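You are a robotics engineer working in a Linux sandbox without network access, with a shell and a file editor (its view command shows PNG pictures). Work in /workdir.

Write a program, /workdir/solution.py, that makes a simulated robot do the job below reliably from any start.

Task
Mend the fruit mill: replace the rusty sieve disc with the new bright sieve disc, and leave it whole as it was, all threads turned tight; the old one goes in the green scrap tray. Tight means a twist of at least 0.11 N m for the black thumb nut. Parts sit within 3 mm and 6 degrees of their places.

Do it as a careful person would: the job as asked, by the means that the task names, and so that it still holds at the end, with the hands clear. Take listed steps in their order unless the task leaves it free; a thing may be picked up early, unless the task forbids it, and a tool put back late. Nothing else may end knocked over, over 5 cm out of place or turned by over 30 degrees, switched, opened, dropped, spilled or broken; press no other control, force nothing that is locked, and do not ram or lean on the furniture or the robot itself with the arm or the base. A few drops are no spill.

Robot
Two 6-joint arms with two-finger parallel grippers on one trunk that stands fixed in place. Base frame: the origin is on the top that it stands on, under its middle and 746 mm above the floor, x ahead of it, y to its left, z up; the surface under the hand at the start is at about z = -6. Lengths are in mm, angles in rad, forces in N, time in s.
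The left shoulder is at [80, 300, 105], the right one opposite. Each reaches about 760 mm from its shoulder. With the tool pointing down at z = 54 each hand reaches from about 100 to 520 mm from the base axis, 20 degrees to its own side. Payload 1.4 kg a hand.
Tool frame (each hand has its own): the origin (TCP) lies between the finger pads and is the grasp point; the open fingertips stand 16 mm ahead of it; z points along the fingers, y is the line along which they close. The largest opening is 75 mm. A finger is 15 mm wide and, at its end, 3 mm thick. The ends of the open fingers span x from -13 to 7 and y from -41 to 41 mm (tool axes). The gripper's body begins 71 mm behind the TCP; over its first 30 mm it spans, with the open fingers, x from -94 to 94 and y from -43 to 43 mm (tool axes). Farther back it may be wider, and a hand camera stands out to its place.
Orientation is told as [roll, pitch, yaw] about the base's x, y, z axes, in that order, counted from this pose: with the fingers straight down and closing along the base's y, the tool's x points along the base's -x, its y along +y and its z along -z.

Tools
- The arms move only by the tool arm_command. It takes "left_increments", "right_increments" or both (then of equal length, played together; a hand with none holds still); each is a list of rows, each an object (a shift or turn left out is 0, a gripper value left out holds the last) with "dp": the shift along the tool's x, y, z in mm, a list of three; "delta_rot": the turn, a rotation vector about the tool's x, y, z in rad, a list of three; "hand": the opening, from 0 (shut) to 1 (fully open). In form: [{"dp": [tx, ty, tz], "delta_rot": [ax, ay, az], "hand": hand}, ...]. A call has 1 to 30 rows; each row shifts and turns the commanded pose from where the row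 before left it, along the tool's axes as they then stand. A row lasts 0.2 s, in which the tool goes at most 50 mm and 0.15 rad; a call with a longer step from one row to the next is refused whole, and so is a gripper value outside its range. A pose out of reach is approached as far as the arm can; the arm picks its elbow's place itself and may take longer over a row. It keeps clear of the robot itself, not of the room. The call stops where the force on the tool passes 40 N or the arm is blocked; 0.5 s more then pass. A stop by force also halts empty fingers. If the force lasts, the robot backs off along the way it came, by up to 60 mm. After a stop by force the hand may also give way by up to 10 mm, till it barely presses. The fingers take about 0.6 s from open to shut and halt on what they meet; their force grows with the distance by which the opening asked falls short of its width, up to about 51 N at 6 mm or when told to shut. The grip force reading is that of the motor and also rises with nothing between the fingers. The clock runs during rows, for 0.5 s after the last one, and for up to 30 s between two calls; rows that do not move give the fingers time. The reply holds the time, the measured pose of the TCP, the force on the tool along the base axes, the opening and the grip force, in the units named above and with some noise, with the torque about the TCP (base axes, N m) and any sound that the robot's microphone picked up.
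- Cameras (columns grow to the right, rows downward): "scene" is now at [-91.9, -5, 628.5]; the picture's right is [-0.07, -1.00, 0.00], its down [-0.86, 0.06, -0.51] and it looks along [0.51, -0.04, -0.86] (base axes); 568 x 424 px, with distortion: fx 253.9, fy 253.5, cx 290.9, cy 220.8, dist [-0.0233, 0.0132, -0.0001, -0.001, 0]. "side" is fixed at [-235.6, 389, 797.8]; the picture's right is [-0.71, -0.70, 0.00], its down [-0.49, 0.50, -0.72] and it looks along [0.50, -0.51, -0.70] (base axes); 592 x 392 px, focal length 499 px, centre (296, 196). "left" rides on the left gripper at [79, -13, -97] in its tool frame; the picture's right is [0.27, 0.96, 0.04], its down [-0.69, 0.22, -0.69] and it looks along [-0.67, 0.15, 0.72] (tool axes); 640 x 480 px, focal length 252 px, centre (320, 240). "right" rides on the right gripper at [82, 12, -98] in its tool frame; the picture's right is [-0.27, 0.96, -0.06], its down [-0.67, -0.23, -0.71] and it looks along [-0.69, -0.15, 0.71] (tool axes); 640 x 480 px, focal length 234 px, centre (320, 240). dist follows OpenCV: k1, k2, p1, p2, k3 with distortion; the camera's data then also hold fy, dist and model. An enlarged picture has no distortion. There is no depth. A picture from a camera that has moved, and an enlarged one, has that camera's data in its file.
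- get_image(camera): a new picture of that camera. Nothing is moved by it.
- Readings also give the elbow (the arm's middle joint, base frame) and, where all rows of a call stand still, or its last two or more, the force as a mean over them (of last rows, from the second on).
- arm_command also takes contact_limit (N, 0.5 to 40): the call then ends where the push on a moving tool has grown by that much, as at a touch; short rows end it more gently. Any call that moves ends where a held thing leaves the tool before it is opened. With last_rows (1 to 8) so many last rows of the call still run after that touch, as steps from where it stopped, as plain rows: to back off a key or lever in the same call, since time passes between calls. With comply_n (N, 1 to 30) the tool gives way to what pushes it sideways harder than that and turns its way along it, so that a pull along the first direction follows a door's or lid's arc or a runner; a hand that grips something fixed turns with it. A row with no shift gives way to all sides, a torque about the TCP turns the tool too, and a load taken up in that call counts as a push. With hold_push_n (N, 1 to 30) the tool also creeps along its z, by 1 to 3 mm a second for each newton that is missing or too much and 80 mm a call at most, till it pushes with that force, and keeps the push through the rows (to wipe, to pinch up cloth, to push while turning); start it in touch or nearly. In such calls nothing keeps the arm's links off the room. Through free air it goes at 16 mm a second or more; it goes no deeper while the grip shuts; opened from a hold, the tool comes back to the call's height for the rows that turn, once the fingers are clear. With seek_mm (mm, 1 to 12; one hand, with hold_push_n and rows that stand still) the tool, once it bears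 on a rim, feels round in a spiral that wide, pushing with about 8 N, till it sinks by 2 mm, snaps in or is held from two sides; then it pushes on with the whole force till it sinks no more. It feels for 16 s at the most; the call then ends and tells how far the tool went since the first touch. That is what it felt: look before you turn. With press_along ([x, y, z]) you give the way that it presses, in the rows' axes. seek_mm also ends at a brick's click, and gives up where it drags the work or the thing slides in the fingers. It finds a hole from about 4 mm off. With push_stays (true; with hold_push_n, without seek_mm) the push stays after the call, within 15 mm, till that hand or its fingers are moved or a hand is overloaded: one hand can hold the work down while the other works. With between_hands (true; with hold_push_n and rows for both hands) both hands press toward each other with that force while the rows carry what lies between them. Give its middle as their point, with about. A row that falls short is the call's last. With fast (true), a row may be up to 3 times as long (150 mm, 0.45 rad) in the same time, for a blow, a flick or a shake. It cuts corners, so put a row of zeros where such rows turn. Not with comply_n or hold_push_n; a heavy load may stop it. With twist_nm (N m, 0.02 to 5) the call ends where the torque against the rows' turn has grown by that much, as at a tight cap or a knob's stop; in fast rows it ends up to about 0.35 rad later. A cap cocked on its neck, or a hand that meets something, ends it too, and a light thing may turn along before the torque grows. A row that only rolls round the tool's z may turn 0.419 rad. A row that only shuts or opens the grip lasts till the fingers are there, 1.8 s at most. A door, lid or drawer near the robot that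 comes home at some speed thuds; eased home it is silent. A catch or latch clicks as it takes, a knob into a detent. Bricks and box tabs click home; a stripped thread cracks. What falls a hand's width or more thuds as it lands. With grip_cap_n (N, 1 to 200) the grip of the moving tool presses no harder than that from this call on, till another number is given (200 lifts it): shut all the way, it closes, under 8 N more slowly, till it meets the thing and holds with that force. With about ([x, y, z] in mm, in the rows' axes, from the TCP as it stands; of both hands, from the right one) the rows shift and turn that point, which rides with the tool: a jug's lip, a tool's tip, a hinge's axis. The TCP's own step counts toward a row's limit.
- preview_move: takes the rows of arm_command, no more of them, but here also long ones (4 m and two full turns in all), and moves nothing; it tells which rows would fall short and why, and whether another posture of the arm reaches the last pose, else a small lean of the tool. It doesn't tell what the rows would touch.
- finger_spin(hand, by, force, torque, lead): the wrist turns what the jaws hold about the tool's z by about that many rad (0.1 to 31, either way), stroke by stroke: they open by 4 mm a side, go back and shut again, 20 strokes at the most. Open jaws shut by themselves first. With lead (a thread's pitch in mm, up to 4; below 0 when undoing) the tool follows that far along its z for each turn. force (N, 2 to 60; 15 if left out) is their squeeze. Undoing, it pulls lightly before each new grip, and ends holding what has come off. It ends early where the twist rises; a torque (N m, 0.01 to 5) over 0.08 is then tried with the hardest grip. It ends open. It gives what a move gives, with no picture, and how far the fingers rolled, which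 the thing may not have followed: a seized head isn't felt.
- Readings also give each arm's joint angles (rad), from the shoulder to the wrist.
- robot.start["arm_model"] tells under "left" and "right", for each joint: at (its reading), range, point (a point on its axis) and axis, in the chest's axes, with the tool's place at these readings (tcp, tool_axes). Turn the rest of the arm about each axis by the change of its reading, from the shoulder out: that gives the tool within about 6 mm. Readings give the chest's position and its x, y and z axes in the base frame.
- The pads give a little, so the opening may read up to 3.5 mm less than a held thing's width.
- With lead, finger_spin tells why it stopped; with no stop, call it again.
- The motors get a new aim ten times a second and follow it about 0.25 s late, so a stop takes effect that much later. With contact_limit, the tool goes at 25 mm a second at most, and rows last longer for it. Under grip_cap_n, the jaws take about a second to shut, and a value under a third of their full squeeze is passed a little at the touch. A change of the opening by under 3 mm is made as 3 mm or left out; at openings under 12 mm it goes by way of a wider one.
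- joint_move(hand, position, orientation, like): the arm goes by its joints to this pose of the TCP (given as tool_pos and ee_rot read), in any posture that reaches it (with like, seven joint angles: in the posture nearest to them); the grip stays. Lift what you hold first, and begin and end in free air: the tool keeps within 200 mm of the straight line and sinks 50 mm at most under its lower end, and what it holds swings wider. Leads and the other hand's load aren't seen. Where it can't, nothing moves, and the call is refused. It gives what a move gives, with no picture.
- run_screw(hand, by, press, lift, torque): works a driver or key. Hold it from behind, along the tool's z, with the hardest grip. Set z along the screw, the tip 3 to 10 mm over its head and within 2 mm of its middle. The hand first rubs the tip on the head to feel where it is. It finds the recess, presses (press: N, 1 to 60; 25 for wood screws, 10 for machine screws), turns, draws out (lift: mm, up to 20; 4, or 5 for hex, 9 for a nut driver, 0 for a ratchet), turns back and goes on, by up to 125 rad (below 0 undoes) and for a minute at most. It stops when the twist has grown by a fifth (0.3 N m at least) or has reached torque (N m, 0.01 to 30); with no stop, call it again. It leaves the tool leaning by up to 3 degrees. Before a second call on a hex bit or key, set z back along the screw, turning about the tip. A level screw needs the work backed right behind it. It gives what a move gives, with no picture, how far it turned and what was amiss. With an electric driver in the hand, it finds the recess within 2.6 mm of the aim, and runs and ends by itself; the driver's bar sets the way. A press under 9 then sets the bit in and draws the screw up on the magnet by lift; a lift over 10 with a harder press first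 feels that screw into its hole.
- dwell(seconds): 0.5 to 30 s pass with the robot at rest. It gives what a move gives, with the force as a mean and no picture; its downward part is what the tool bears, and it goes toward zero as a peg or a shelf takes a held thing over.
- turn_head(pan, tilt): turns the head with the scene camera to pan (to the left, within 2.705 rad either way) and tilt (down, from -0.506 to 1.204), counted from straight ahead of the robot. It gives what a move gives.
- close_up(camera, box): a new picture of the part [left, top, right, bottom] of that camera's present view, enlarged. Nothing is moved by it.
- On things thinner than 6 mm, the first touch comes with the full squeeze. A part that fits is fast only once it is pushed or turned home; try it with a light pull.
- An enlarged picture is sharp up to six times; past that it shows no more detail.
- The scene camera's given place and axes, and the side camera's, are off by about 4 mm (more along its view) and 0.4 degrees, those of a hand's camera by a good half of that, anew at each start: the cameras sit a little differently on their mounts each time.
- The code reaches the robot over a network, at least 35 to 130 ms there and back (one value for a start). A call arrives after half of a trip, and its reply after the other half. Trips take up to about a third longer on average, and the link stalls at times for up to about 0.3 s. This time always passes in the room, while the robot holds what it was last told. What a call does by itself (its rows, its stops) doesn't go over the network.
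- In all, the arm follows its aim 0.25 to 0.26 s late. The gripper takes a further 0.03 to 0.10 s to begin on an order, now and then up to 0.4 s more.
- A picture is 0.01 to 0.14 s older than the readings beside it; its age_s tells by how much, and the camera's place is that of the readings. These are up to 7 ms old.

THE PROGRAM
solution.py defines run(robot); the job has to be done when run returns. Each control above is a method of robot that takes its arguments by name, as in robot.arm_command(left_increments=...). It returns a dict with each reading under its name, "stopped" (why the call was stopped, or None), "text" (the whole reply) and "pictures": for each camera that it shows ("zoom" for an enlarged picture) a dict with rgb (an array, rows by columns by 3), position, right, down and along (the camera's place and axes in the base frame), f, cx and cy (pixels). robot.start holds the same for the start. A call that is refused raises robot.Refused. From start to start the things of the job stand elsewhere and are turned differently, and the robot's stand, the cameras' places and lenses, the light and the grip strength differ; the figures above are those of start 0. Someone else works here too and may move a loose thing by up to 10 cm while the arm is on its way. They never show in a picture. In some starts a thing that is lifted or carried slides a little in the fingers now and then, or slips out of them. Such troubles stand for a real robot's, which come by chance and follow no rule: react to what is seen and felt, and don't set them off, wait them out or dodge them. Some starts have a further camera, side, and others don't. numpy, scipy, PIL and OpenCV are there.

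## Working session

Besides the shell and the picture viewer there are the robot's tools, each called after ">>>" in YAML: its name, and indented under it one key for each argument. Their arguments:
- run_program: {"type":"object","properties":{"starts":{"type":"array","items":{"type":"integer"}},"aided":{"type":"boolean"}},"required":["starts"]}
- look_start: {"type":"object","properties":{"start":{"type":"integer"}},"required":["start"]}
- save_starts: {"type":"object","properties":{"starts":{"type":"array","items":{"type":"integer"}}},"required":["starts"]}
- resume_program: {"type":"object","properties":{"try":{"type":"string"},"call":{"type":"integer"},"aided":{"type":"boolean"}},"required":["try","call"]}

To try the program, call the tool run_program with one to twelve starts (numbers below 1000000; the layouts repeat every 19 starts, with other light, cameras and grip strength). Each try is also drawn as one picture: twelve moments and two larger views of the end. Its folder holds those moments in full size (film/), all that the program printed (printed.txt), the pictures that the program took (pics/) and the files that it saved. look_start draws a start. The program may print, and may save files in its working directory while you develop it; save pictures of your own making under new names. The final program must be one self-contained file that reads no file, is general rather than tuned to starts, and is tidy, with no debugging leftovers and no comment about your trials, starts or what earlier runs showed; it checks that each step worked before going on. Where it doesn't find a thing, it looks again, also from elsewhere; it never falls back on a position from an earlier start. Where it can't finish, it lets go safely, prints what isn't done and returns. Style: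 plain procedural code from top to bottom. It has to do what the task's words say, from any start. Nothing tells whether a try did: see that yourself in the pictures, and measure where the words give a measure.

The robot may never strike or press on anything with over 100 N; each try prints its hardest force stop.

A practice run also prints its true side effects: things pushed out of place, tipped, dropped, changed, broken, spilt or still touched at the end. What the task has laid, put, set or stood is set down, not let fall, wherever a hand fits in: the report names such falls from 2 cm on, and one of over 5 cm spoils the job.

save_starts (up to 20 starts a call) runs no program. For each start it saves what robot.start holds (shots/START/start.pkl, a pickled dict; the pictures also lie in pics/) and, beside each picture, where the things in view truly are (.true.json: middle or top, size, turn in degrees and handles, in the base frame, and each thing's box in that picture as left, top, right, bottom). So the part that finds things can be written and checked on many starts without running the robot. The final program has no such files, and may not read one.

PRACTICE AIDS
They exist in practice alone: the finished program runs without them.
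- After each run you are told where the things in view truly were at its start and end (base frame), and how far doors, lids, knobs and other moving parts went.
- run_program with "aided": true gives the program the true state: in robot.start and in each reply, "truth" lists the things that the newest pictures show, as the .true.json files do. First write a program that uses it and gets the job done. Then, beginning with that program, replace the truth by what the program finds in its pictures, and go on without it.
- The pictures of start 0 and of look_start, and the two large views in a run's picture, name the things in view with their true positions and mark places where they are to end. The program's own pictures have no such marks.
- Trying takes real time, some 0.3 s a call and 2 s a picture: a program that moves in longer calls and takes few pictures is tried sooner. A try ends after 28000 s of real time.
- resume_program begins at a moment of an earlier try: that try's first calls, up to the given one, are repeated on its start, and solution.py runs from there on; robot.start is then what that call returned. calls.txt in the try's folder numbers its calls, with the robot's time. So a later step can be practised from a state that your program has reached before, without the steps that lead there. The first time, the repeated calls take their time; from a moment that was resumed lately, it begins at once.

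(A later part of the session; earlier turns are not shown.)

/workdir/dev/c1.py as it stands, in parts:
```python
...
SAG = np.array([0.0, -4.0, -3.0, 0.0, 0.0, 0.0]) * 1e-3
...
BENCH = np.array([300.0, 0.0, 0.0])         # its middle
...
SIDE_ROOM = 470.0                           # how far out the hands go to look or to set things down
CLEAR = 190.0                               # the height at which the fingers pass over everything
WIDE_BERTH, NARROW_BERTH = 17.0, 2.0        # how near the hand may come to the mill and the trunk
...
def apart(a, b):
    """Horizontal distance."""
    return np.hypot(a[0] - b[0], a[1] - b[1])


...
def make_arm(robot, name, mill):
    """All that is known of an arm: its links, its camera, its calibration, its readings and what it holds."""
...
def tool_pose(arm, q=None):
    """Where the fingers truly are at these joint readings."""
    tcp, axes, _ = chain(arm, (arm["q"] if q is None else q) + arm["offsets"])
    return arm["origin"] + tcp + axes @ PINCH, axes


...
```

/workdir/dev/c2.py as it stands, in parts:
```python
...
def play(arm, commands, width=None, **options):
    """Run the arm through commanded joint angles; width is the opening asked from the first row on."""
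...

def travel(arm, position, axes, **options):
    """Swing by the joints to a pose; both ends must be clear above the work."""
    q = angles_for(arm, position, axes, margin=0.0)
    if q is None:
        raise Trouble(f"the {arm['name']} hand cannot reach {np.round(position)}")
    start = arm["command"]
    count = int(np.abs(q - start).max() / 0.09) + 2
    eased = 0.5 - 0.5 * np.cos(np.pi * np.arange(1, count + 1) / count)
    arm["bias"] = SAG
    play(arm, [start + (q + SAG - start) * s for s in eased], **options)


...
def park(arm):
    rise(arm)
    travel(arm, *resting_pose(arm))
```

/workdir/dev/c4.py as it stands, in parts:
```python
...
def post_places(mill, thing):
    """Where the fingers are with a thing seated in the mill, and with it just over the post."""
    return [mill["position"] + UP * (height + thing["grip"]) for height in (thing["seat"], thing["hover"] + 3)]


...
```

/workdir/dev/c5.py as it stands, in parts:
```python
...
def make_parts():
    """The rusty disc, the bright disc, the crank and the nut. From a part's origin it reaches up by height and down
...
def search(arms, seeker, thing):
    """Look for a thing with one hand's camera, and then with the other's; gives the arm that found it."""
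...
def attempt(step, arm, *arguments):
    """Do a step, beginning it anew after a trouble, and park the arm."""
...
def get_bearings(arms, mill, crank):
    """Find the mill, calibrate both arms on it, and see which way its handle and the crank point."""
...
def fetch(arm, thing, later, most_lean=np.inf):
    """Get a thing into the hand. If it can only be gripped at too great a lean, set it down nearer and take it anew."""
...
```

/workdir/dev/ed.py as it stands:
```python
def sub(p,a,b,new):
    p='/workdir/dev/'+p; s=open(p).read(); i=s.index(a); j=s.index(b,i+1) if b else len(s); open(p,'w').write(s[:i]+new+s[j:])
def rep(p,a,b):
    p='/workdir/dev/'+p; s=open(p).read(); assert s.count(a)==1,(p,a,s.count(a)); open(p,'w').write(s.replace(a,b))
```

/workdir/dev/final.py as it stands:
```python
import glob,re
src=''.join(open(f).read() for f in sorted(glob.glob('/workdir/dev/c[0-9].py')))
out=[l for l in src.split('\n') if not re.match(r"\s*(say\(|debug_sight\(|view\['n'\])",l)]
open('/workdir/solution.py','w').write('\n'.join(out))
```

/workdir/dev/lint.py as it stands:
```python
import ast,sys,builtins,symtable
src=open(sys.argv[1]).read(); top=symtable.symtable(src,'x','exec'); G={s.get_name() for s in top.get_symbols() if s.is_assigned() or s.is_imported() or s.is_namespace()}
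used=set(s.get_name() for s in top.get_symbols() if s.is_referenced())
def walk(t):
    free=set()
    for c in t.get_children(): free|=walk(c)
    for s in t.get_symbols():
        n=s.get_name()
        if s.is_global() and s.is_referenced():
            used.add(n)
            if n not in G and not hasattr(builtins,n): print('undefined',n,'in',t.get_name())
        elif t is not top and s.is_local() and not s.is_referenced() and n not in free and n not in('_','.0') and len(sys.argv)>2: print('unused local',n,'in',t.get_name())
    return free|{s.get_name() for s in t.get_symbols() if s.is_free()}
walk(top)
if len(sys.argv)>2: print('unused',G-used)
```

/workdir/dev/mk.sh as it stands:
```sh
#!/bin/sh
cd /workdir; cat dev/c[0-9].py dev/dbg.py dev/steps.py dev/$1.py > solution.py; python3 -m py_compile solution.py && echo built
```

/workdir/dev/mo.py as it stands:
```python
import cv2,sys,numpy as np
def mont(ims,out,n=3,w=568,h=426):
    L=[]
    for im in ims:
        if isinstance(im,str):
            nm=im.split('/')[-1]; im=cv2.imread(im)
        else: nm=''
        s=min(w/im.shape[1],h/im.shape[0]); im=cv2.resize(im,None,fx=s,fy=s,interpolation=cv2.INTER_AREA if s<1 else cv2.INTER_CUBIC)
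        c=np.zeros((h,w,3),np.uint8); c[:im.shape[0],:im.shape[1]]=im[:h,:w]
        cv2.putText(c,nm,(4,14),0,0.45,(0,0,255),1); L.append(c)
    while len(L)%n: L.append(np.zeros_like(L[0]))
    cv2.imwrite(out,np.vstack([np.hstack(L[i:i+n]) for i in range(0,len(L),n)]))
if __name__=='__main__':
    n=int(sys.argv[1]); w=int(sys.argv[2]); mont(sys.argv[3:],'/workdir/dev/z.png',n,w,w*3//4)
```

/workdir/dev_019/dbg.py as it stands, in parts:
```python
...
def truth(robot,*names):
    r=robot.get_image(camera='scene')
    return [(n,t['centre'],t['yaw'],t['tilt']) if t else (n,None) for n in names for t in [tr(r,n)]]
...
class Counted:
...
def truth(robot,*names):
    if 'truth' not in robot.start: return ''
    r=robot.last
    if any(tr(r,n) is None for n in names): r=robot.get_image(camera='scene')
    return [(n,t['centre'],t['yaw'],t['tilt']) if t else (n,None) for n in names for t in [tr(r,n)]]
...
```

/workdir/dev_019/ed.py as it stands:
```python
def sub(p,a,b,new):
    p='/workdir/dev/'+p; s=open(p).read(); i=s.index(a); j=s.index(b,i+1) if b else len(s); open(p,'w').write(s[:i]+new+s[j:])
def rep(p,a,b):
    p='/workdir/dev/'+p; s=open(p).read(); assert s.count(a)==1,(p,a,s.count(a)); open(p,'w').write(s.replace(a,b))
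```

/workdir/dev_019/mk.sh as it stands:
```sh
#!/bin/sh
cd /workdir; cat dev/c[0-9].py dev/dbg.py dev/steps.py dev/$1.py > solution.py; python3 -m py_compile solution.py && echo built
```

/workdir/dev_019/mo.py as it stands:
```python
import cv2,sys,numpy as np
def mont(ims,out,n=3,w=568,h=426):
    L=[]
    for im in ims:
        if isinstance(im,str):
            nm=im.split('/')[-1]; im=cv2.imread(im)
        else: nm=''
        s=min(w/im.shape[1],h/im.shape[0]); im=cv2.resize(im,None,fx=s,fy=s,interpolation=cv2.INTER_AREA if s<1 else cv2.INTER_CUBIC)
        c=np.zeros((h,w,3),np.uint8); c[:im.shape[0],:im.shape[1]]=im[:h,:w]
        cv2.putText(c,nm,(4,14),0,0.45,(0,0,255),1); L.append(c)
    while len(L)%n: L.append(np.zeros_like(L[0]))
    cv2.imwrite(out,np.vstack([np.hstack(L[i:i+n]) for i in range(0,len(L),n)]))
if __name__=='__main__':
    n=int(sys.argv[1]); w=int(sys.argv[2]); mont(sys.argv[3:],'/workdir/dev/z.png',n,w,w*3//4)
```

View /workdir/dev/z.png

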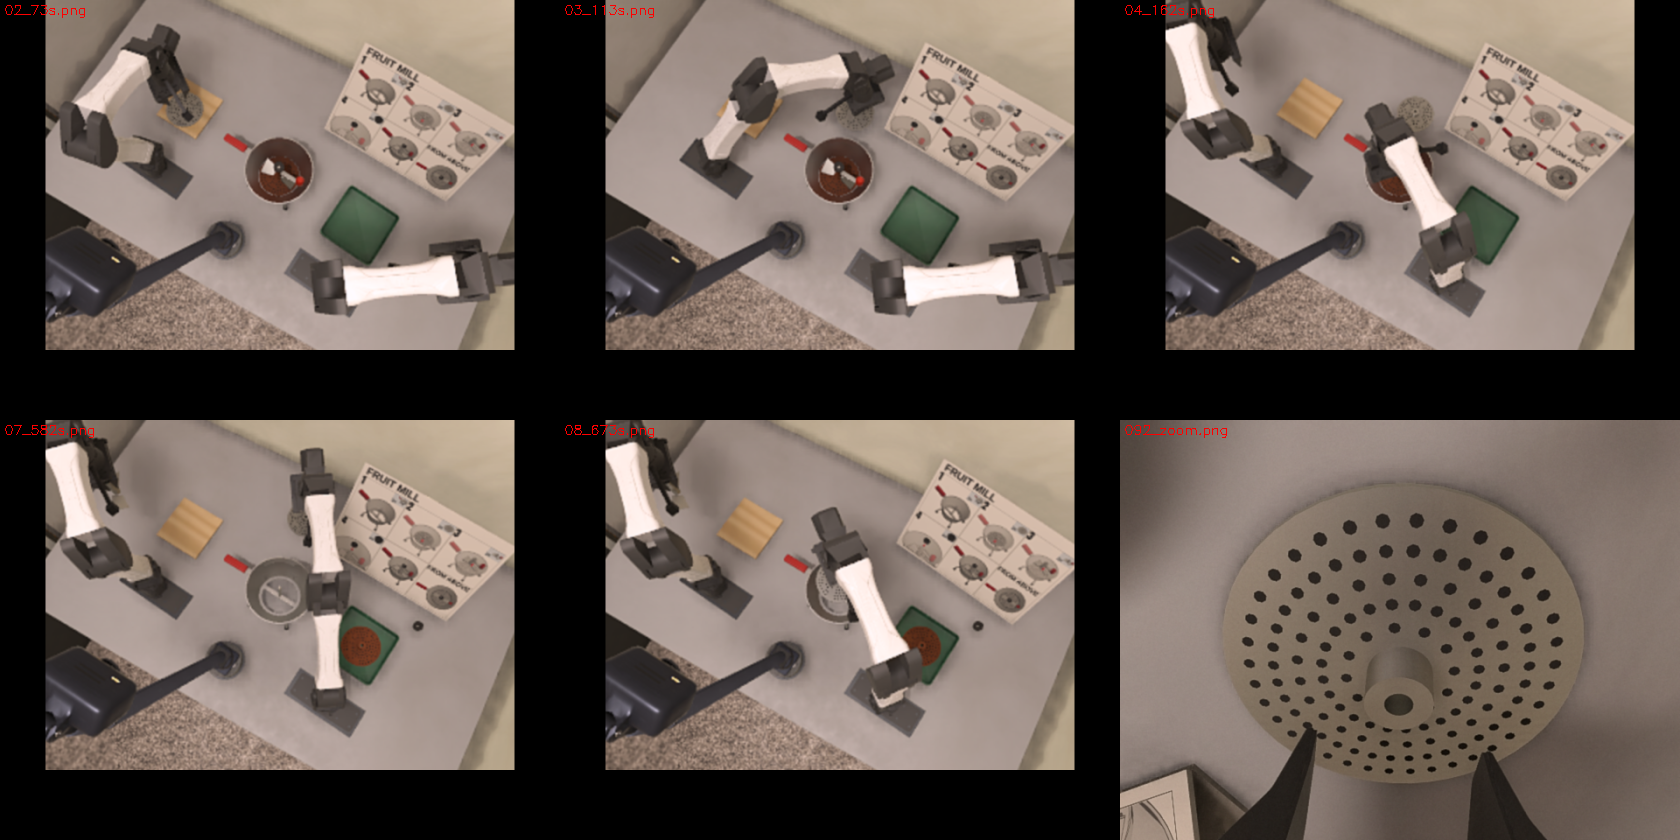

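```bash
cd /workdir/runs/052_start3014 && ls pics | grep scene.png; python3 /workdir/dev/mo.py 4 440 pics/307_zoom.png pics/311_zoom.png pics/318_zoom.png pics/323_zoom.png $(ls pics/3*_scene.png) pics/337_zoom.png pics/350_zoom.png pics/355_zoom.png; python3 - <<'EOF'
import json,numpy as np
for k in (92,311,323,329,350,361):
    d=json.load(open(f'pics/{k:03d}_zoom.json')); p=np.array(d['position']); r=np.array(d['along'])+np.array(d['right'])*(320-d['cx'])/d['f']+np.array(d['down'])*(240-d['cy'])/d['f']
    print(k,p,np.round(d['along'],2),(p-r*(p[2]-5)/r[2]).round())
EOF
```

```text
000_scene.png
003_scene.png
048_scene.png
096_scene.png
334_scene.png
92 [336.8  91.  134.9] [ 0.68 -0.34 -0.65] [416.  57.   5.]
311 [380.5 -58.2 144.2] [ 0.51  0.7  -0.5 ] [414.  28.   5.]
323 [395.6 -29.4 130.7] [ 0.8   0.42 -0.43] [474.  32.   5.]
329 [397.1 -27.   72.9] [ 0.8   0.41 -0.44] [468.  29.   5.]
350 [367.2 -75.4 107. ] [ 0.7   0.58 -0.43] [424.  -2.   5.]
361 [371.2 -67.1  89.5] [ 0.64  0.52 -0.56] [426.  -1.   5.]
```

View /workdir/dev/z.png

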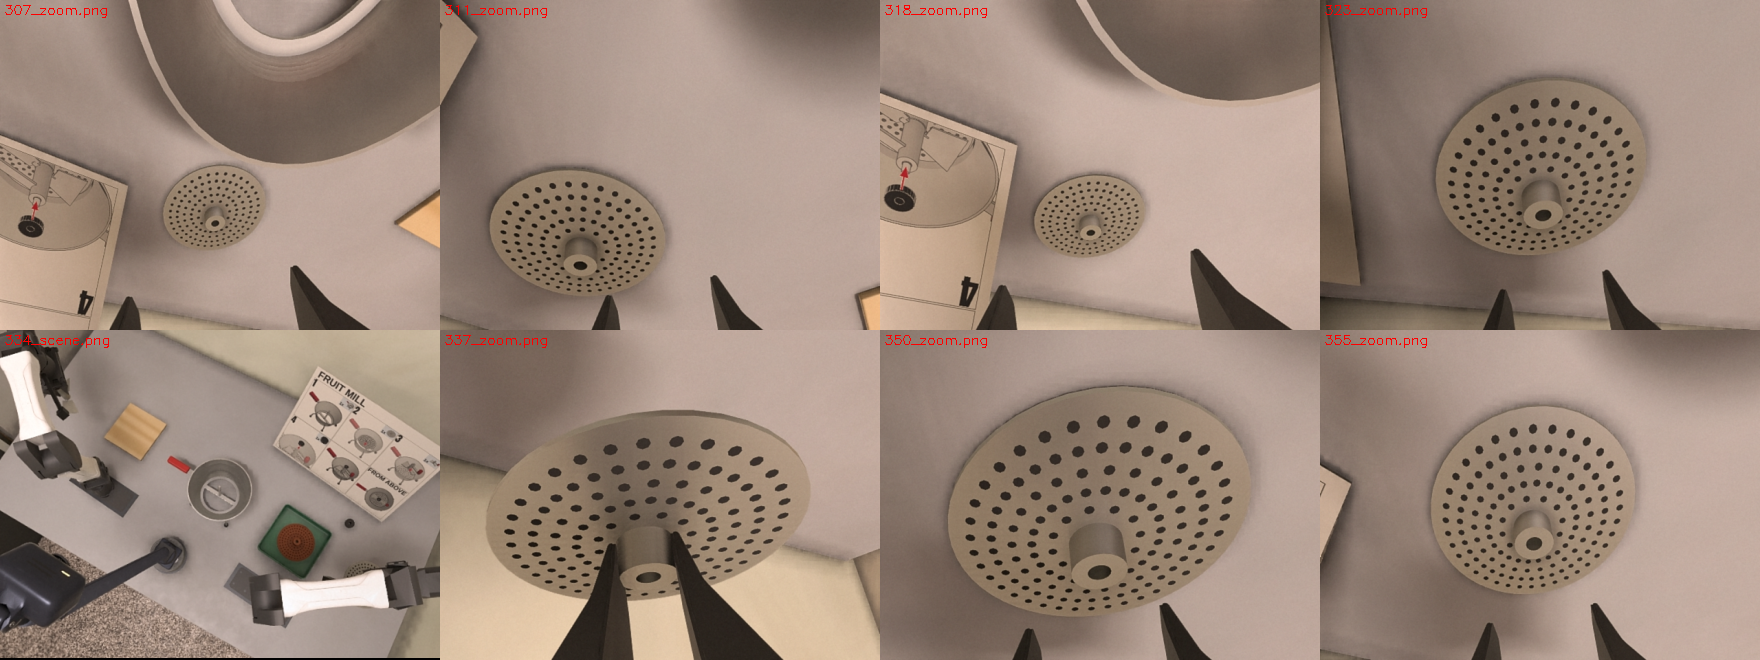

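```bash
cd /workdir && grep -n "def travel" dev/c*.py && python3 - <<'EOF'
exec(open('/workdir/dev/ed.py').read())
import glob
f=[p.split('/')[-1] for p in glob.glob('/workdir/dev/c[0-9].py') if 'def travel' in open(p).read()][0]
rep(f,'''    """Swing by the joints to a pose; both ends must be clear above the work."""
''','''    """Swing by the joints to a pose; both ends must be clear above the work.
    Tall things stand far out, so the arm draws in before it swings, and stretches out after."""
''')
rep(f,'''    arm["bias"] = SAG
    play(arm, [start + (q + SAG - start) * s for s in eased], **options)
''','''    shares = np.tile(eased[:, None], 6)
    now, then = (apart(place, arm["base"]) for place in (tool_pose(arm)[0], position))
    if max(now, then) > FAR_OUT:
        shares[:, 0] = eased ** 2.5 if now > then else 1 - (1 - eased) ** 2.5
    arm["bias"] = SAG
    play(arm, start + (q + SAG - start) * shares, **options)
''')
rep('c1.py','''CLEAR = 190.0 ''','''FAR_OUT = 370.0                             # the reach beyond which a swing may meet tall things
CLEAR = 190.0 ''')
EOF
cat > dev/e27.py <<'EOF'
def run(robot):
    global FAR_OUT
    robot=Counted(robot)
    mill = dict(name="mill", position=BENCH, handle=0.0, lost=False)
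    arms = [make_arm(robot, name, mill) for name in ("left", "right")]
    rusty, bright, crank, nut = make_parts()
    get_bearings(arms, mill, crank); holder,worker=arms
    bright["position"] = holder["base"] + [270, 0, 0]
    def show(w): print(w,truth(robot,'leaflet'),bright['position'].round())
    attempt(move_to_spot, search([holder, worker], seek, bright), bright, np.array([478.,45,0])); show('set')
    for FAR_OUT in (370.,9999.):
        fetch(worker,bright,post_places(mill,bright)); show('picked')
        park(worker); show(f'parked {FAR_OUT}')
        if FAR_OUT<999: attempt(move_to_spot,worker,bright,np.array([472.,35,0])); show('set')
    attempt(put_away,worker)
EOF
dev/mk.sh e27
```

```text
dev/c2.py:129:def travel(arm, position, axes, **options):
built
```

>>> run_program:
  starts: [3014]
  aided: true

```text
start 3014: the program crashed; ended at 194 s after 107 calls; force stops 0; side effects: none; picture: runs/053_start3014/film.png
truly, at the start (base frame, mm): steel fruit mill middle [236.0, 15.0, 61.0], turned -90.0 degrees; bright sieve disc middle [256.0, 337.0, 16.0], turned 160.0 degrees; paddle crank middle [236.0, -40.0, 86.0], turned -90.0 degrees; black thumb nut middle [236.0, -27.0, 120.0], turned -31.0 degrees; rusty sieve disc middle [236.0, -27.0, 41.0], turned -90.0 degrees; scrap top [248.0, -295.0, 2.0], turned -91.0 degrees; fruit mill leaflet middle [542.0, -262.0, 130.0], turned -89.0 degrees; sieve board middle [271.0, 329.0, 2.0], turned -89.0 degrees; green scrap tray middle [248.0, -295.0, 9.0], turned -91.0 degrees
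truly, at the end (base frame, mm): steel fruit mill middle [236.0, 15.0, 61.0], turned -90.0 degrees; bright sieve disc middle [408.0, 111.0, 7.0], turned 78.0 degrees; paddle crank middle [236.0, -40.0, 86.0], turned -90.0 degrees; black thumb nut middle [236.0, -27.0, 120.0], turned -31.0 degrees; rusty sieve disc middle [236.0, -27.0, 41.0], turned -90.0 degrees; scrap top [248.0, -295.0, 2.0], turned -91.0 degrees; sieve board middle [271.0, 329.0, 2.0], turned -89.0 degrees; fruit mill leaflet middle [542.0, -262.0, 130.0], turned -89.0 degrees; green scrap tray middle [248.0, -295.0, 9.0], turned -91.0 degrees
Trouble: the left arm was stopped: stopped in row 6 (left hand): the held thing left the tool; the commanded pose is now the measured one.
set [('leaflet', [542.0, -262.0, 130.0], -89.0, 0)] [477.  46.   4.]
Traceback (most recent call last):
  File "solution.py", line 1828, in run
    fetch(worker,bright,post_places(mill,bright)); show('picked')
    ~~~~~^^^^^^^^^^^^^^^^^^^^^^^^^^^^^^^^^^^^^^^^
  File "solution.py", line 1515, in fetch
    pick_up(arm, thing, later)
    ~~~~~~~^^^^^^^^^^^^^^^^^^^
  File "solution.py", line 1097, in pick_up
    raise Trouble(f"the {thing['name']} is not where it was")
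<run_path>.Trouble: the bright disc is not where it was
```

```bash
cd /workdir && cat > dev/e27.py <<'EOF'
def run(robot):
    global FAR_OUT
    robot=Counted(robot)
    mill = dict(name="mill", position=BENCH, handle=0.0, lost=False)
    arms = [make_arm(robot, name, mill) for name in ("left", "right")]
    rusty, bright, crank, nut = make_parts()
    get_bearings(arms, mill, crank); holder,worker=arms
    bright["position"] = holder["base"] + [270, 0, 0]
    def show(w): print(w,truth(robot,'leaflet'),bright['position'].round())
    def take(arm): fetch(arm,bright,post_places(mill,bright)); show('picked')
    attempt(move_to_spot, search([holder, worker], seek, bright), bright, np.array([478.,45,0])); show('set')
    for FAR_OUT in (370.,370.,9999.):
        attempt(take,worker); show(f'parked {FAR_OUT}')
        FAR_OUT=370.
        attempt(move_to_spot,worker,bright,np.array([420.,50,0]))
        attempt(move_to_spot,holder,bright,np.array([476.,40,0])); show('set')
EOF
dev/mk.sh e27
```

```text
built
```

>>> run_program:
  starts: [3014]
  aided: true

```text
start 3014: the program ran to its end; ended at 692 s after 343 calls; force stops 0; side effects: none; picture: runs/054_start3014/film.png
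truly, at the start (base frame, mm): steel fruit mill middle [236.0, 15.0, 61.0], turned -90.0 degrees; bright sieve disc middle [256.0, 337.0, 16.0], turned 160.0 degrees; paddle crank middle [236.0, -40.0, 86.0], turned -90.0 degrees; black thumb nut middle [236.0, -27.0, 120.0], turned -31.0 degrees; rusty sieve disc middle [236.0, -27.0, 41.0], turned -90.0 degrees; scrap top [248.0, -295.0, 2.0], turned -91.0 degrees; fruit mill leaflet middle [542.0, -262.0, 130.0], turned -89.0 degrees; sieve board middle [271.0, 329.0, 2.0], turned -89.0 degrees; green scrap tray middle [248.0, -295.0, 9.0], turned -91.0 degrees
truly, at the end (base frame, mm): steel fruit mill middle [236.0, 15.0, 61.0], turned -90.0 degrees; bright sieve disc middle [481.0, 41.0, 7.0], turned 135.0 degrees; paddle crank middle [236.0, -40.0, 86.0], turned -90.0 degrees; black thumb nut middle [236.0, -27.0, 120.0], turned -31.0 degrees; rusty sieve disc middle [236.0, -27.0, 41.0], turned -90.0 degrees; scrap top [248.0, -295.0, 2.0], turned -91.0 degrees; sieve board middle [271.0, 329.0, 2.0], turned -89.0 degrees; green scrap tray middle [248.0, -295.0, 9.0], turned -91.0 degrees; fruit mill leaflet middle [554.0, -271.0, 130.0], turned -92.0 degrees
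set [('leaflet', [542.0, -262.0, 130.0], -89.0, 0)] [480.  45.   4.]
picked [('leaflet', [542.0, -262.0, 130.0], -89.0, 0)] [481.  48.   5.]
parked 370.0 [('leaflet', [542.0, -262.0, 130.0], -89.0, 0)] [481.  48.   5.]
Trouble: the bright disc is not where it was.
set [('leaflet', [542.0, -262.0, 130.0], -89.0, 0)] [478.  38.   4.]
picked [('leaflet', [542.0, -262.0, 130.0], -89.0, 0)] [480.  42.   5.]
Trouble: the right arm was stopped: stopped in row 7 (right hand): the held thing left the tool; the commanded pose is now the measured one.
picked [('leaflet', [542.0, -262.0, 130.0], -89.0, 0)] [482.  41.   5.]
parked 370.0 [('leaflet', [542.0, -262.0, 130.0], -89.0, 0)] [482.  41.   5.]
set [('leaflet', [542.0, -262.0, 130.0], -89.0, 0)] [476.  39.   4.]
picked [('leaflet', [542.0, -262.0, 130.0], -89.0, 0)] [478.  43.   5.]
parked 9999.0 [('leaflet', [554.0, -271.0, 130.0], -92.0, 0)] [478.  43.   5.]
Trouble: the left arm was stopped: stopped in row 6 (left hand): the held thing left the tool; the commanded pose is now the measured one.
set [('leaflet', [554.0, -271.0, 130.0], -92.0, 0)] [476.  41.   3.]
```

```bash
cd /workdir && python3 dev/final.py && python3 dev/lint.py solution.py && python3 -m py_compile solution.py && diff dev/final_v7.py.txt solution.py; cp solution.py dev/final_v8.py.txt; md5sum solution.py; grep -n -E "say\(|truth|open\(|pickle|debug" solution.py
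```

```text
33a34
> FAR_OUT = 370.0                             # the reach beyond which a swing may meet tall things
433c434,435
<     """Swing by the joints to a pose; both ends must be clear above the work."""
---
>     """Swing by the joints to a pose; both ends must be clear above the work.
>     Tall things stand far out, so the arm draws in before it swings, and stretches out after."""
439a442,445
>     shares = np.tile(eased[:, None], 6)
>     now, then = (apart(place, arm["base"]) for place in (tool_pose(arm)[0], position))
>     if max(now, then) > FAR_OUT:
>         shares[:, 0] = eased ** 2.5 if now > then else 1 - (1 - eased) ** 2.5
441c447
<     play(arm, [start + (q + SAG - start) * s for s in eased], **options)
---
>     play(arm, start + (q + SAG - start) * shares, **options)
85231d6200c4750165c02d192e40fa77  solution.py
```

>>> run_program:
  starts: [3021,3022,3023,3024,3025,3026,3027,3028,3029,3030]
  aided: false

```text
start 3021: the program ran to its end; ended at 1059 s after 501 calls; force stops 0; side effects: none; picture: runs/055_start3021/film.png
truly, at the start (base frame, mm): steel fruit mill middle [329.0, -112.0, 57.0], turned -51.0 degrees; bright sieve disc middle [217.0, 179.0, 12.0], turned 43.0 degrees; paddle crank middle [364.0, -154.0, 83.0], turned -51.0 degrees; black thumb nut middle [355.0, -144.0, 115.0], turned -51.0 degrees; rusty sieve disc middle [355.0, -144.0, 37.0], turned -51.0 degrees; scrap top [436.0, -374.0, -2.0], turned -74.0 degrees; green scrap tray middle [436.0, -374.0, 5.0], turned -74.0 degrees; sieve board middle [242.0, 166.0, -1.0], turned -60.0 degrees; fruit mill leaflet middle [667.0, -389.0, 127.0], turned -73.0 degrees
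truly, at the end (base frame, mm): steel fruit mill middle [329.0, -113.0, 57.0], turned -51.0 degrees; bright sieve disc middle [356.0, -145.0, 37.0], turned -85.0 degrees; paddle crank middle [364.0, -155.0, 83.0], turned -50.0 degrees; black thumb nut middle [356.0, -145.0, 115.0], turned 9.0 degrees; rusty sieve disc middle [443.0, -372.0, 7.0], turned -88.0 degrees; scrap top [436.0, -374.0, -2.0], turned -74.0 degrees; green scrap tray middle [436.0, -374.0, 5.0], turned -74.0 degrees; sieve board middle [242.0, 166.0, -1.0], turned -60.0 degrees
The mill is mended; its nut was turned tight with about 0.29 N m.

start 3022: the program ran to its end; ended at 1091 s after 503 calls; force stops 0; side effects: none; picture: runs/055_start3022/film.png
truly, at the start (base frame, mm): steel fruit mill middle [261.0, 45.0, 59.0], turned -116.0 degrees; bright sieve disc middle [304.0, 334.0, 14.0], turned 88.0 degrees; paddle crank middle [237.0, -5.0, 84.0], turned -116.0 degrees; black thumb nut middle [243.0, 7.0, 117.0], turned -116.0 degrees; rusty sieve disc middle [243.0, 7.0, 39.0], turned -116.0 degrees; scrap top [419.0, -267.0, 0.0], turned -73.0 degrees; green scrap tray middle [419.0, -267.0, 7.0], turned -73.0 degrees; sieve board middle [325.0, 330.0, 0.0], turned -102.0 degrees; fruit mill leaflet middle [636.0, -262.0, 128.0], turned -82.0 degrees
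truly, at the end (base frame, mm): steel fruit mill middle [260.0, 44.0, 59.0], turned -116.0 degrees; bright sieve disc middle [242.0, 7.0, 39.0], turned 17.0 degrees; paddle crank middle [236.0, -5.0, 84.0], turned -116.0 degrees; black thumb nut middle [242.0, 6.0, 117.0], turned -61.0 degrees; rusty sieve disc middle [424.0, -268.0, 9.0], turned -167.0 degrees; scrap top [419.0, -267.0, 0.0], turned -73.0 degrees; sieve board middle [325.0, 330.0, 0.0], turned -102.0 degrees; green scrap tray middle [419.0, -267.0, 7.0], turned -73.0 degrees
The mill is mended; its nut was turned tight with about 0.21 N m.

start 3023: the program ran to its end; ended at 968 s after 462 calls; force stops 0; side effects: none; picture: runs/055_start3023/film.png
truly, at the start (base frame, mm): steel fruit mill middle [263.0, -8.0, 55.0], turned -74.0 degrees; bright sieve disc middle [302.0, 263.0, 10.0], turned 55.0 degrees; paddle crank middle [278.0, -61.0, 80.0], turned -74.0 degrees; black thumb nut middle [275.0, -49.0, 115.0], turned -93.0 degrees; rusty sieve disc middle [275.0, -49.0, 35.0], turned -74.0 degrees; scrap top [268.0, -355.0, -4.0], turned -65.0 degrees; fruit mill leaflet middle [538.0, -318.0, 124.0], turned -94.0 degrees; sieve board middle [300.0, 254.0, -4.0], turned -93.0 degrees; green scrap tray middle [268.0, -355.0, 3.0], turned -65.0 degrees
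truly, at the end (base frame, mm): steel fruit mill middle [263.0, -10.0, 55.0], turned -73.0 degrees; bright sieve disc middle [276.0, -50.0, 35.0], turned -82.0 degrees; paddle crank middle [279.0, -62.0, 80.0], turned -74.0 degrees; black thumb nut middle [275.0, -50.0, 113.0], turned 7.0 degrees; rusty sieve disc middle [266.0, -356.0, 5.0], turned 177.0 degrees; scrap top [268.0, -355.0, -4.0], turned -65.0 degrees; green scrap tray middle [268.0, -355.0, 3.0], turned -65.0 degrees; sieve board middle [300.0, 254.0, -4.0], turned -93.0 degrees; fruit mill leaflet middle [538.0, -318.0, 124.0], turned -94.0 degrees
The mill is mended; its nut was turned tight with about 0.33 N m.

start 3024: the program ran to its end; ended at 1095 s after 506 calls; force stops 0; side effects: none; picture: runs/055_start3024/film.png
truly, at the start (base frame, mm): steel fruit mill middle [299.0, 53.0, 60.0], turned -158.0 degrees; bright sieve disc middle [367.0, 302.0, 15.0], turned -173.0 degrees; paddle crank middle [248.0, 33.0, 86.0], turned -158.0 degrees; black thumb nut middle [260.0, 38.0, 118.0], turned -158.0 degrees; rusty sieve disc middle [260.0, 38.0, 40.0], turned -158.0 degrees; scrap top [271.0, -271.0, 1.0], turned -81.0 degrees; sieve board middle [355.0, 304.0, 2.0], turned -106.0 degrees; fruit mill leaflet middle [574.0, -294.0, 130.0], turned -93.0 degrees; green scrap tray middle [271.0, -271.0, 8.0], turned -81.0 degrees
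truly, at the end (base frame, mm): steel fruit mill middle [299.0, 53.0, 60.0], turned -159.0 degrees; bright sieve disc middle [261.0, 38.0, 40.0], turned 41.0 degrees; paddle crank middle [249.0, 33.0, 86.0], turned -158.0 degrees; black thumb nut middle [260.0, 38.0, 118.0], turned -99.0 degrees; rusty sieve disc middle [268.0, -276.0, 10.0], turned 104.0 degrees; scrap top [271.0, -271.0, 1.0], turned -81.0 degrees; green scrap tray middle [271.0, -271.0, 8.0], turned -81.0 degrees; sieve board middle [355.0, 304.0, 2.0], turned -106.0 degrees; fruit mill leaflet middle [574.0, -294.0, 130.0], turned -93.0 degrees
The mill is mended; its nut was turned tight with about 0.29 N m.

start 3025: the program ran to its end; ended at 1084 s after 509 calls; force stops 0; side effects: none; picture: runs/055_start3025/film.png
truly, at the start (base frame, mm): steel fruit mill middle [325.0, 57.0, 57.0], turned -117.0 degrees; bright sieve disc middle [357.0, 316.0, 12.0], turned 75.0 degrees; paddle crank middle [300.0, 8.0, 82.0], turned -117.0 degrees; black thumb nut middle [306.0, 19.0, 115.0], turned -117.0 degrees; rusty sieve disc middle [306.0, 19.0, 37.0], turned -117.0 degrees; scrap top [290.0, -263.0, -2.0], turned -119.0 degrees; sieve board middle [376.0, 320.0, -2.0], turned -127.0 degrees; fruit mill leaflet middle [535.0, -294.0, 127.0], turned -106.0 degrees; green scrap tray middle [290.0, -263.0, 5.0], turned -119.0 degrees
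truly, at the end (base frame, mm): steel fruit mill middle [324.0, 56.0, 57.0], turned -117.0 degrees; bright sieve disc middle [305.0, 19.0, 37.0], turned -60.0 degrees; paddle crank middle [299.0, 8.0, 82.0], turned -117.0 degrees; black thumb nut middle [305.0, 19.0, 115.0], turned -56.0 degrees; rusty sieve disc middle [293.0, -268.0, 7.0], turned -180.0 degrees; scrap top [290.0, -263.0, -2.0], turned -119.0 degrees; green scrap tray middle [290.0, -263.0, 5.0], turned -119.0 degrees; sieve board middle [376.0, 320.0, -2.0], turned -127.0 degrees; fruit mill leaflet middle [535.0, -294.0, 127.0], turned -106.0 degrees
The mill is mended; its nut was turned tight with about 0.28 N m.

start 3026: the program ran to its end; ended at 1051 s after 510 calls; force stops 0; side effects: none; picture: runs/055_start3026/film.png
truly, at the start (base frame, mm): steel fruit mill middle [310.0, 12.0, 62.0], turned -95.0 degrees; bright sieve disc middle [323.0, 295.0, 17.0], turned 77.0 degrees; paddle crank middle [305.0, -43.0, 88.0], turned -95.0 degrees; black thumb nut middle [307.0, -30.0, 121.0], turned -178.0 degrees; rusty sieve disc middle [307.0, -30.0, 42.0], turned -95.0 degrees; scrap top [380.0, -329.0, 3.0], turned -91.0 degrees; green scrap tray middle [380.0, -329.0, 10.0], turned -91.0 degrees; sieve board middle [306.0, 309.0, 4.0], turned -88.0 degrees; fruit mill leaflet middle [641.0, -283.0, 132.0], turned -87.0 degrees
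truly, at the end (base frame, mm): steel fruit mill middle [311.0, 10.0, 62.0], turned -94.0 degrees; bright sieve disc middle [308.0, -32.0, 42.0], turned 0.0 degrees; paddle crank middle [307.0, -45.0, 88.0], turned -94.0 degrees; black thumb nut middle [307.0, -32.0, 120.0], turned -47.0 degrees; rusty sieve disc middle [379.0, -331.0, 12.0], turned -150.0 degrees; scrap top [380.0, -329.0, 3.0], turned -91.0 degrees; sieve board middle [306.0, 309.0, 4.0], turned -88.0 degrees; green scrap tray middle [380.0, -329.0, 10.0], turned -91.0 degrees
The mill is mended; its nut was turned tight with about 0.28 N m.

start 3027: the program ran to its end; ended at 1045 s after 504 calls; force stops 0; side effects: none; picture: runs/055_start3027/film.png
truly, at the start (base frame, mm): steel fruit mill middle [289.0, 66.0, 57.0], turned -34.0 degrees; bright sieve disc middle [239.0, 374.0, 12.0], turned -165.0 degrees; paddle crank middle [335.0, 35.0, 82.0], turned -34.0 degrees; black thumb nut middle [324.0, 42.0, 115.0], turned 127.0 degrees; rusty sieve disc middle [324.0, 42.0, 37.0], turned -34.0 degrees; scrap top [327.0, -235.0, -2.0], turned -76.0 degrees; green scrap tray middle [327.0, -235.0, 5.0], turned -76.0 degrees; sieve board middle [235.0, 365.0, -2.0], turned -120.0 degrees; fruit mill leaflet middle [608.0, -147.0, 126.0], turned -84.0 degrees
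truly, at the end (base frame, mm): steel fruit mill middle [291.0, 65.0, 57.0], turned -33.0 degrees; bright sieve disc middle [327.0, 43.0, 37.0], turned 44.0 degrees; paddle crank middle [337.0, 36.0, 82.0], turned -33.0 degrees; black thumb nut middle [327.0, 43.0, 115.0], turned 22.0 degrees; rusty sieve disc middle [326.0, -239.0, 7.0], turned -72.0 degrees; scrap top [327.0, -235.0, -2.0], turned -76.0 degrees; sieve board middle [235.0, 365.0, -2.0], turned -120.0 degrees; green scrap tray middle [327.0, -235.0, 5.0], turned -76.0 degrees
The mill is mended; its nut was turned tight with about 0.28 N m.

start 3028: the program ran to its end; ended at 1042 s after 501 calls; force stops 0; side effects: none; picture: runs/055_start3028/film.png
truly, at the start (base frame, mm): steel fruit mill middle [230.0, -7.0, 57.0], turned -48.0 degrees; bright sieve disc middle [239.0, 298.0, 12.0], turned 42.0 degrees; paddle crank middle [267.0, -48.0, 83.0], turned -48.0 degrees; black thumb nut middle [258.0, -38.0, 115.0], turned -48.0 degrees; rusty sieve disc middle [258.0, -38.0, 37.0], turned -48.0 degrees; scrap top [339.0, -247.0, -2.0], turned -78.0 degrees; green scrap tray middle [339.0, -247.0, 5.0], turned -78.0 degrees; sieve board middle [237.0, 317.0, -1.0], turned -97.0 degrees; fruit mill leaflet middle [602.0, -243.0, 127.0], turned -89.0 degrees
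truly, at the end (base frame, mm): steel fruit mill middle [231.0, -7.0, 57.0], turned -48.0 degrees; bright sieve disc middle [259.0, -39.0, 37.0], turned -61.0 degrees; paddle crank middle [267.0, -48.0, 83.0], turned -49.0 degrees; black thumb nut middle [259.0, -39.0, 115.0], turned 15.0 degrees; rusty sieve disc middle [344.0, -251.0, 7.0], turned -99.0 degrees; scrap top [339.0, -247.0, -2.0], turned -78.0 degrees; sieve board middle [237.0, 317.0, -1.0], turned -97.0 degrees; green scrap tray middle [339.0, -247.0, 5.0], turned -78.0 degrees
The mill is mended; its nut was turned tight with about 0.30 N m.

start 3029: the program ran to its end; ended at 979 s after 477 calls; force stops 0; side effects: none; picture: runs/055_start3029/film.png
truly, at the start (base frame, mm): steel fruit mill middle [300.0, -32.0, 54.0], turned -59.0 degrees; bright sieve disc middle [287.0, 275.0, 9.0], turned -115.0 degrees; paddle crank middle [328.0, -79.0, 79.0], turned -59.0 degrees; black thumb nut middle [322.0, -68.0, 113.0], turned 65.0 degrees; rusty sieve disc middle [322.0, -68.0, 34.0], turned -59.0 degrees; scrap top [403.0, -275.0, -5.0], turned -89.0 degrees; green scrap tray middle [403.0, -275.0, 2.0], turned -89.0 degrees; sieve board middle [296.0, 274.0, -5.0], turned -32.0 degrees; fruit mill leaflet middle [649.0, -274.0, 123.0], turned -70.0 degrees
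truly, at the end (base frame, mm): steel fruit mill middle [301.0, -32.0, 54.0], turned -60.0 degrees; bright sieve disc middle [322.0, -68.0, 34.0], turned 123.0 degrees; paddle crank middle [328.0, -79.0, 79.0], turned -60.0 degrees; black thumb nut middle [322.0, -68.0, 112.0], turned -26.0 degrees; rusty sieve disc middle [406.0, -277.0, 4.0], turned -99.0 degrees; scrap top [403.0, -275.0, -5.0], turned -89.0 degrees; sieve board middle [296.0, 274.0, -5.0], turned -32.0 degrees; green scrap tray middle [403.0, -275.0, 2.0], turned -89.0 degrees
The mill is mended; its nut was turned tight with about 0.25 N m.

start 3030: the program ran to its end; ended at 1067 s after 513 calls; force stops 0; side effects: none; picture: runs/055_start3030/film.png
truly, at the start (base frame, mm): steel fruit mill middle [228.0, 88.0, 57.0], turned -70.0 degrees; bright sieve disc middle [219.0, 403.0, 12.0], turned 135.0 degrees; paddle crank middle [247.0, 36.0, 82.0], turned -70.0 degrees; black thumb nut middle [242.0, 48.0, 115.0], turned -70.0 degrees; rusty sieve disc middle [242.0, 48.0, 37.0], turned -70.0 degrees; scrap top [334.0, -231.0, -2.0], turned -91.0 degrees; green scrap tray middle [334.0, -231.0, 5.0], turned -91.0 degrees; fruit mill leaflet middle [551.0, -167.0, 126.0], turned -90.0 degrees; sieve board middle [233.0, 394.0, -2.0], turned -109.0 degrees
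truly, at the end (base frame, mm): steel fruit mill middle [228.0, 87.0, 57.0], turned -70.0 degrees; bright sieve disc middle [243.0, 48.0, 37.0], turned -68.0 degrees; paddle crank middle [247.0, 36.0, 82.0], turned -69.0 degrees; black thumb nut middle [243.0, 48.0, 115.0], turned -7.0 degrees; rusty sieve disc middle [339.0, -233.0, 7.0], turned -115.0 degrees; scrap top [334.0, -231.0, -2.0], turned -91.0 degrees; sieve board middle [233.0, 394.0, -2.0], turned -109.0 degrees; green scrap tray middle [334.0, -231.0, 5.0], turned -91.0 degrees
The mill is mended; its nut was turned tight with about 0.32 N m.
```

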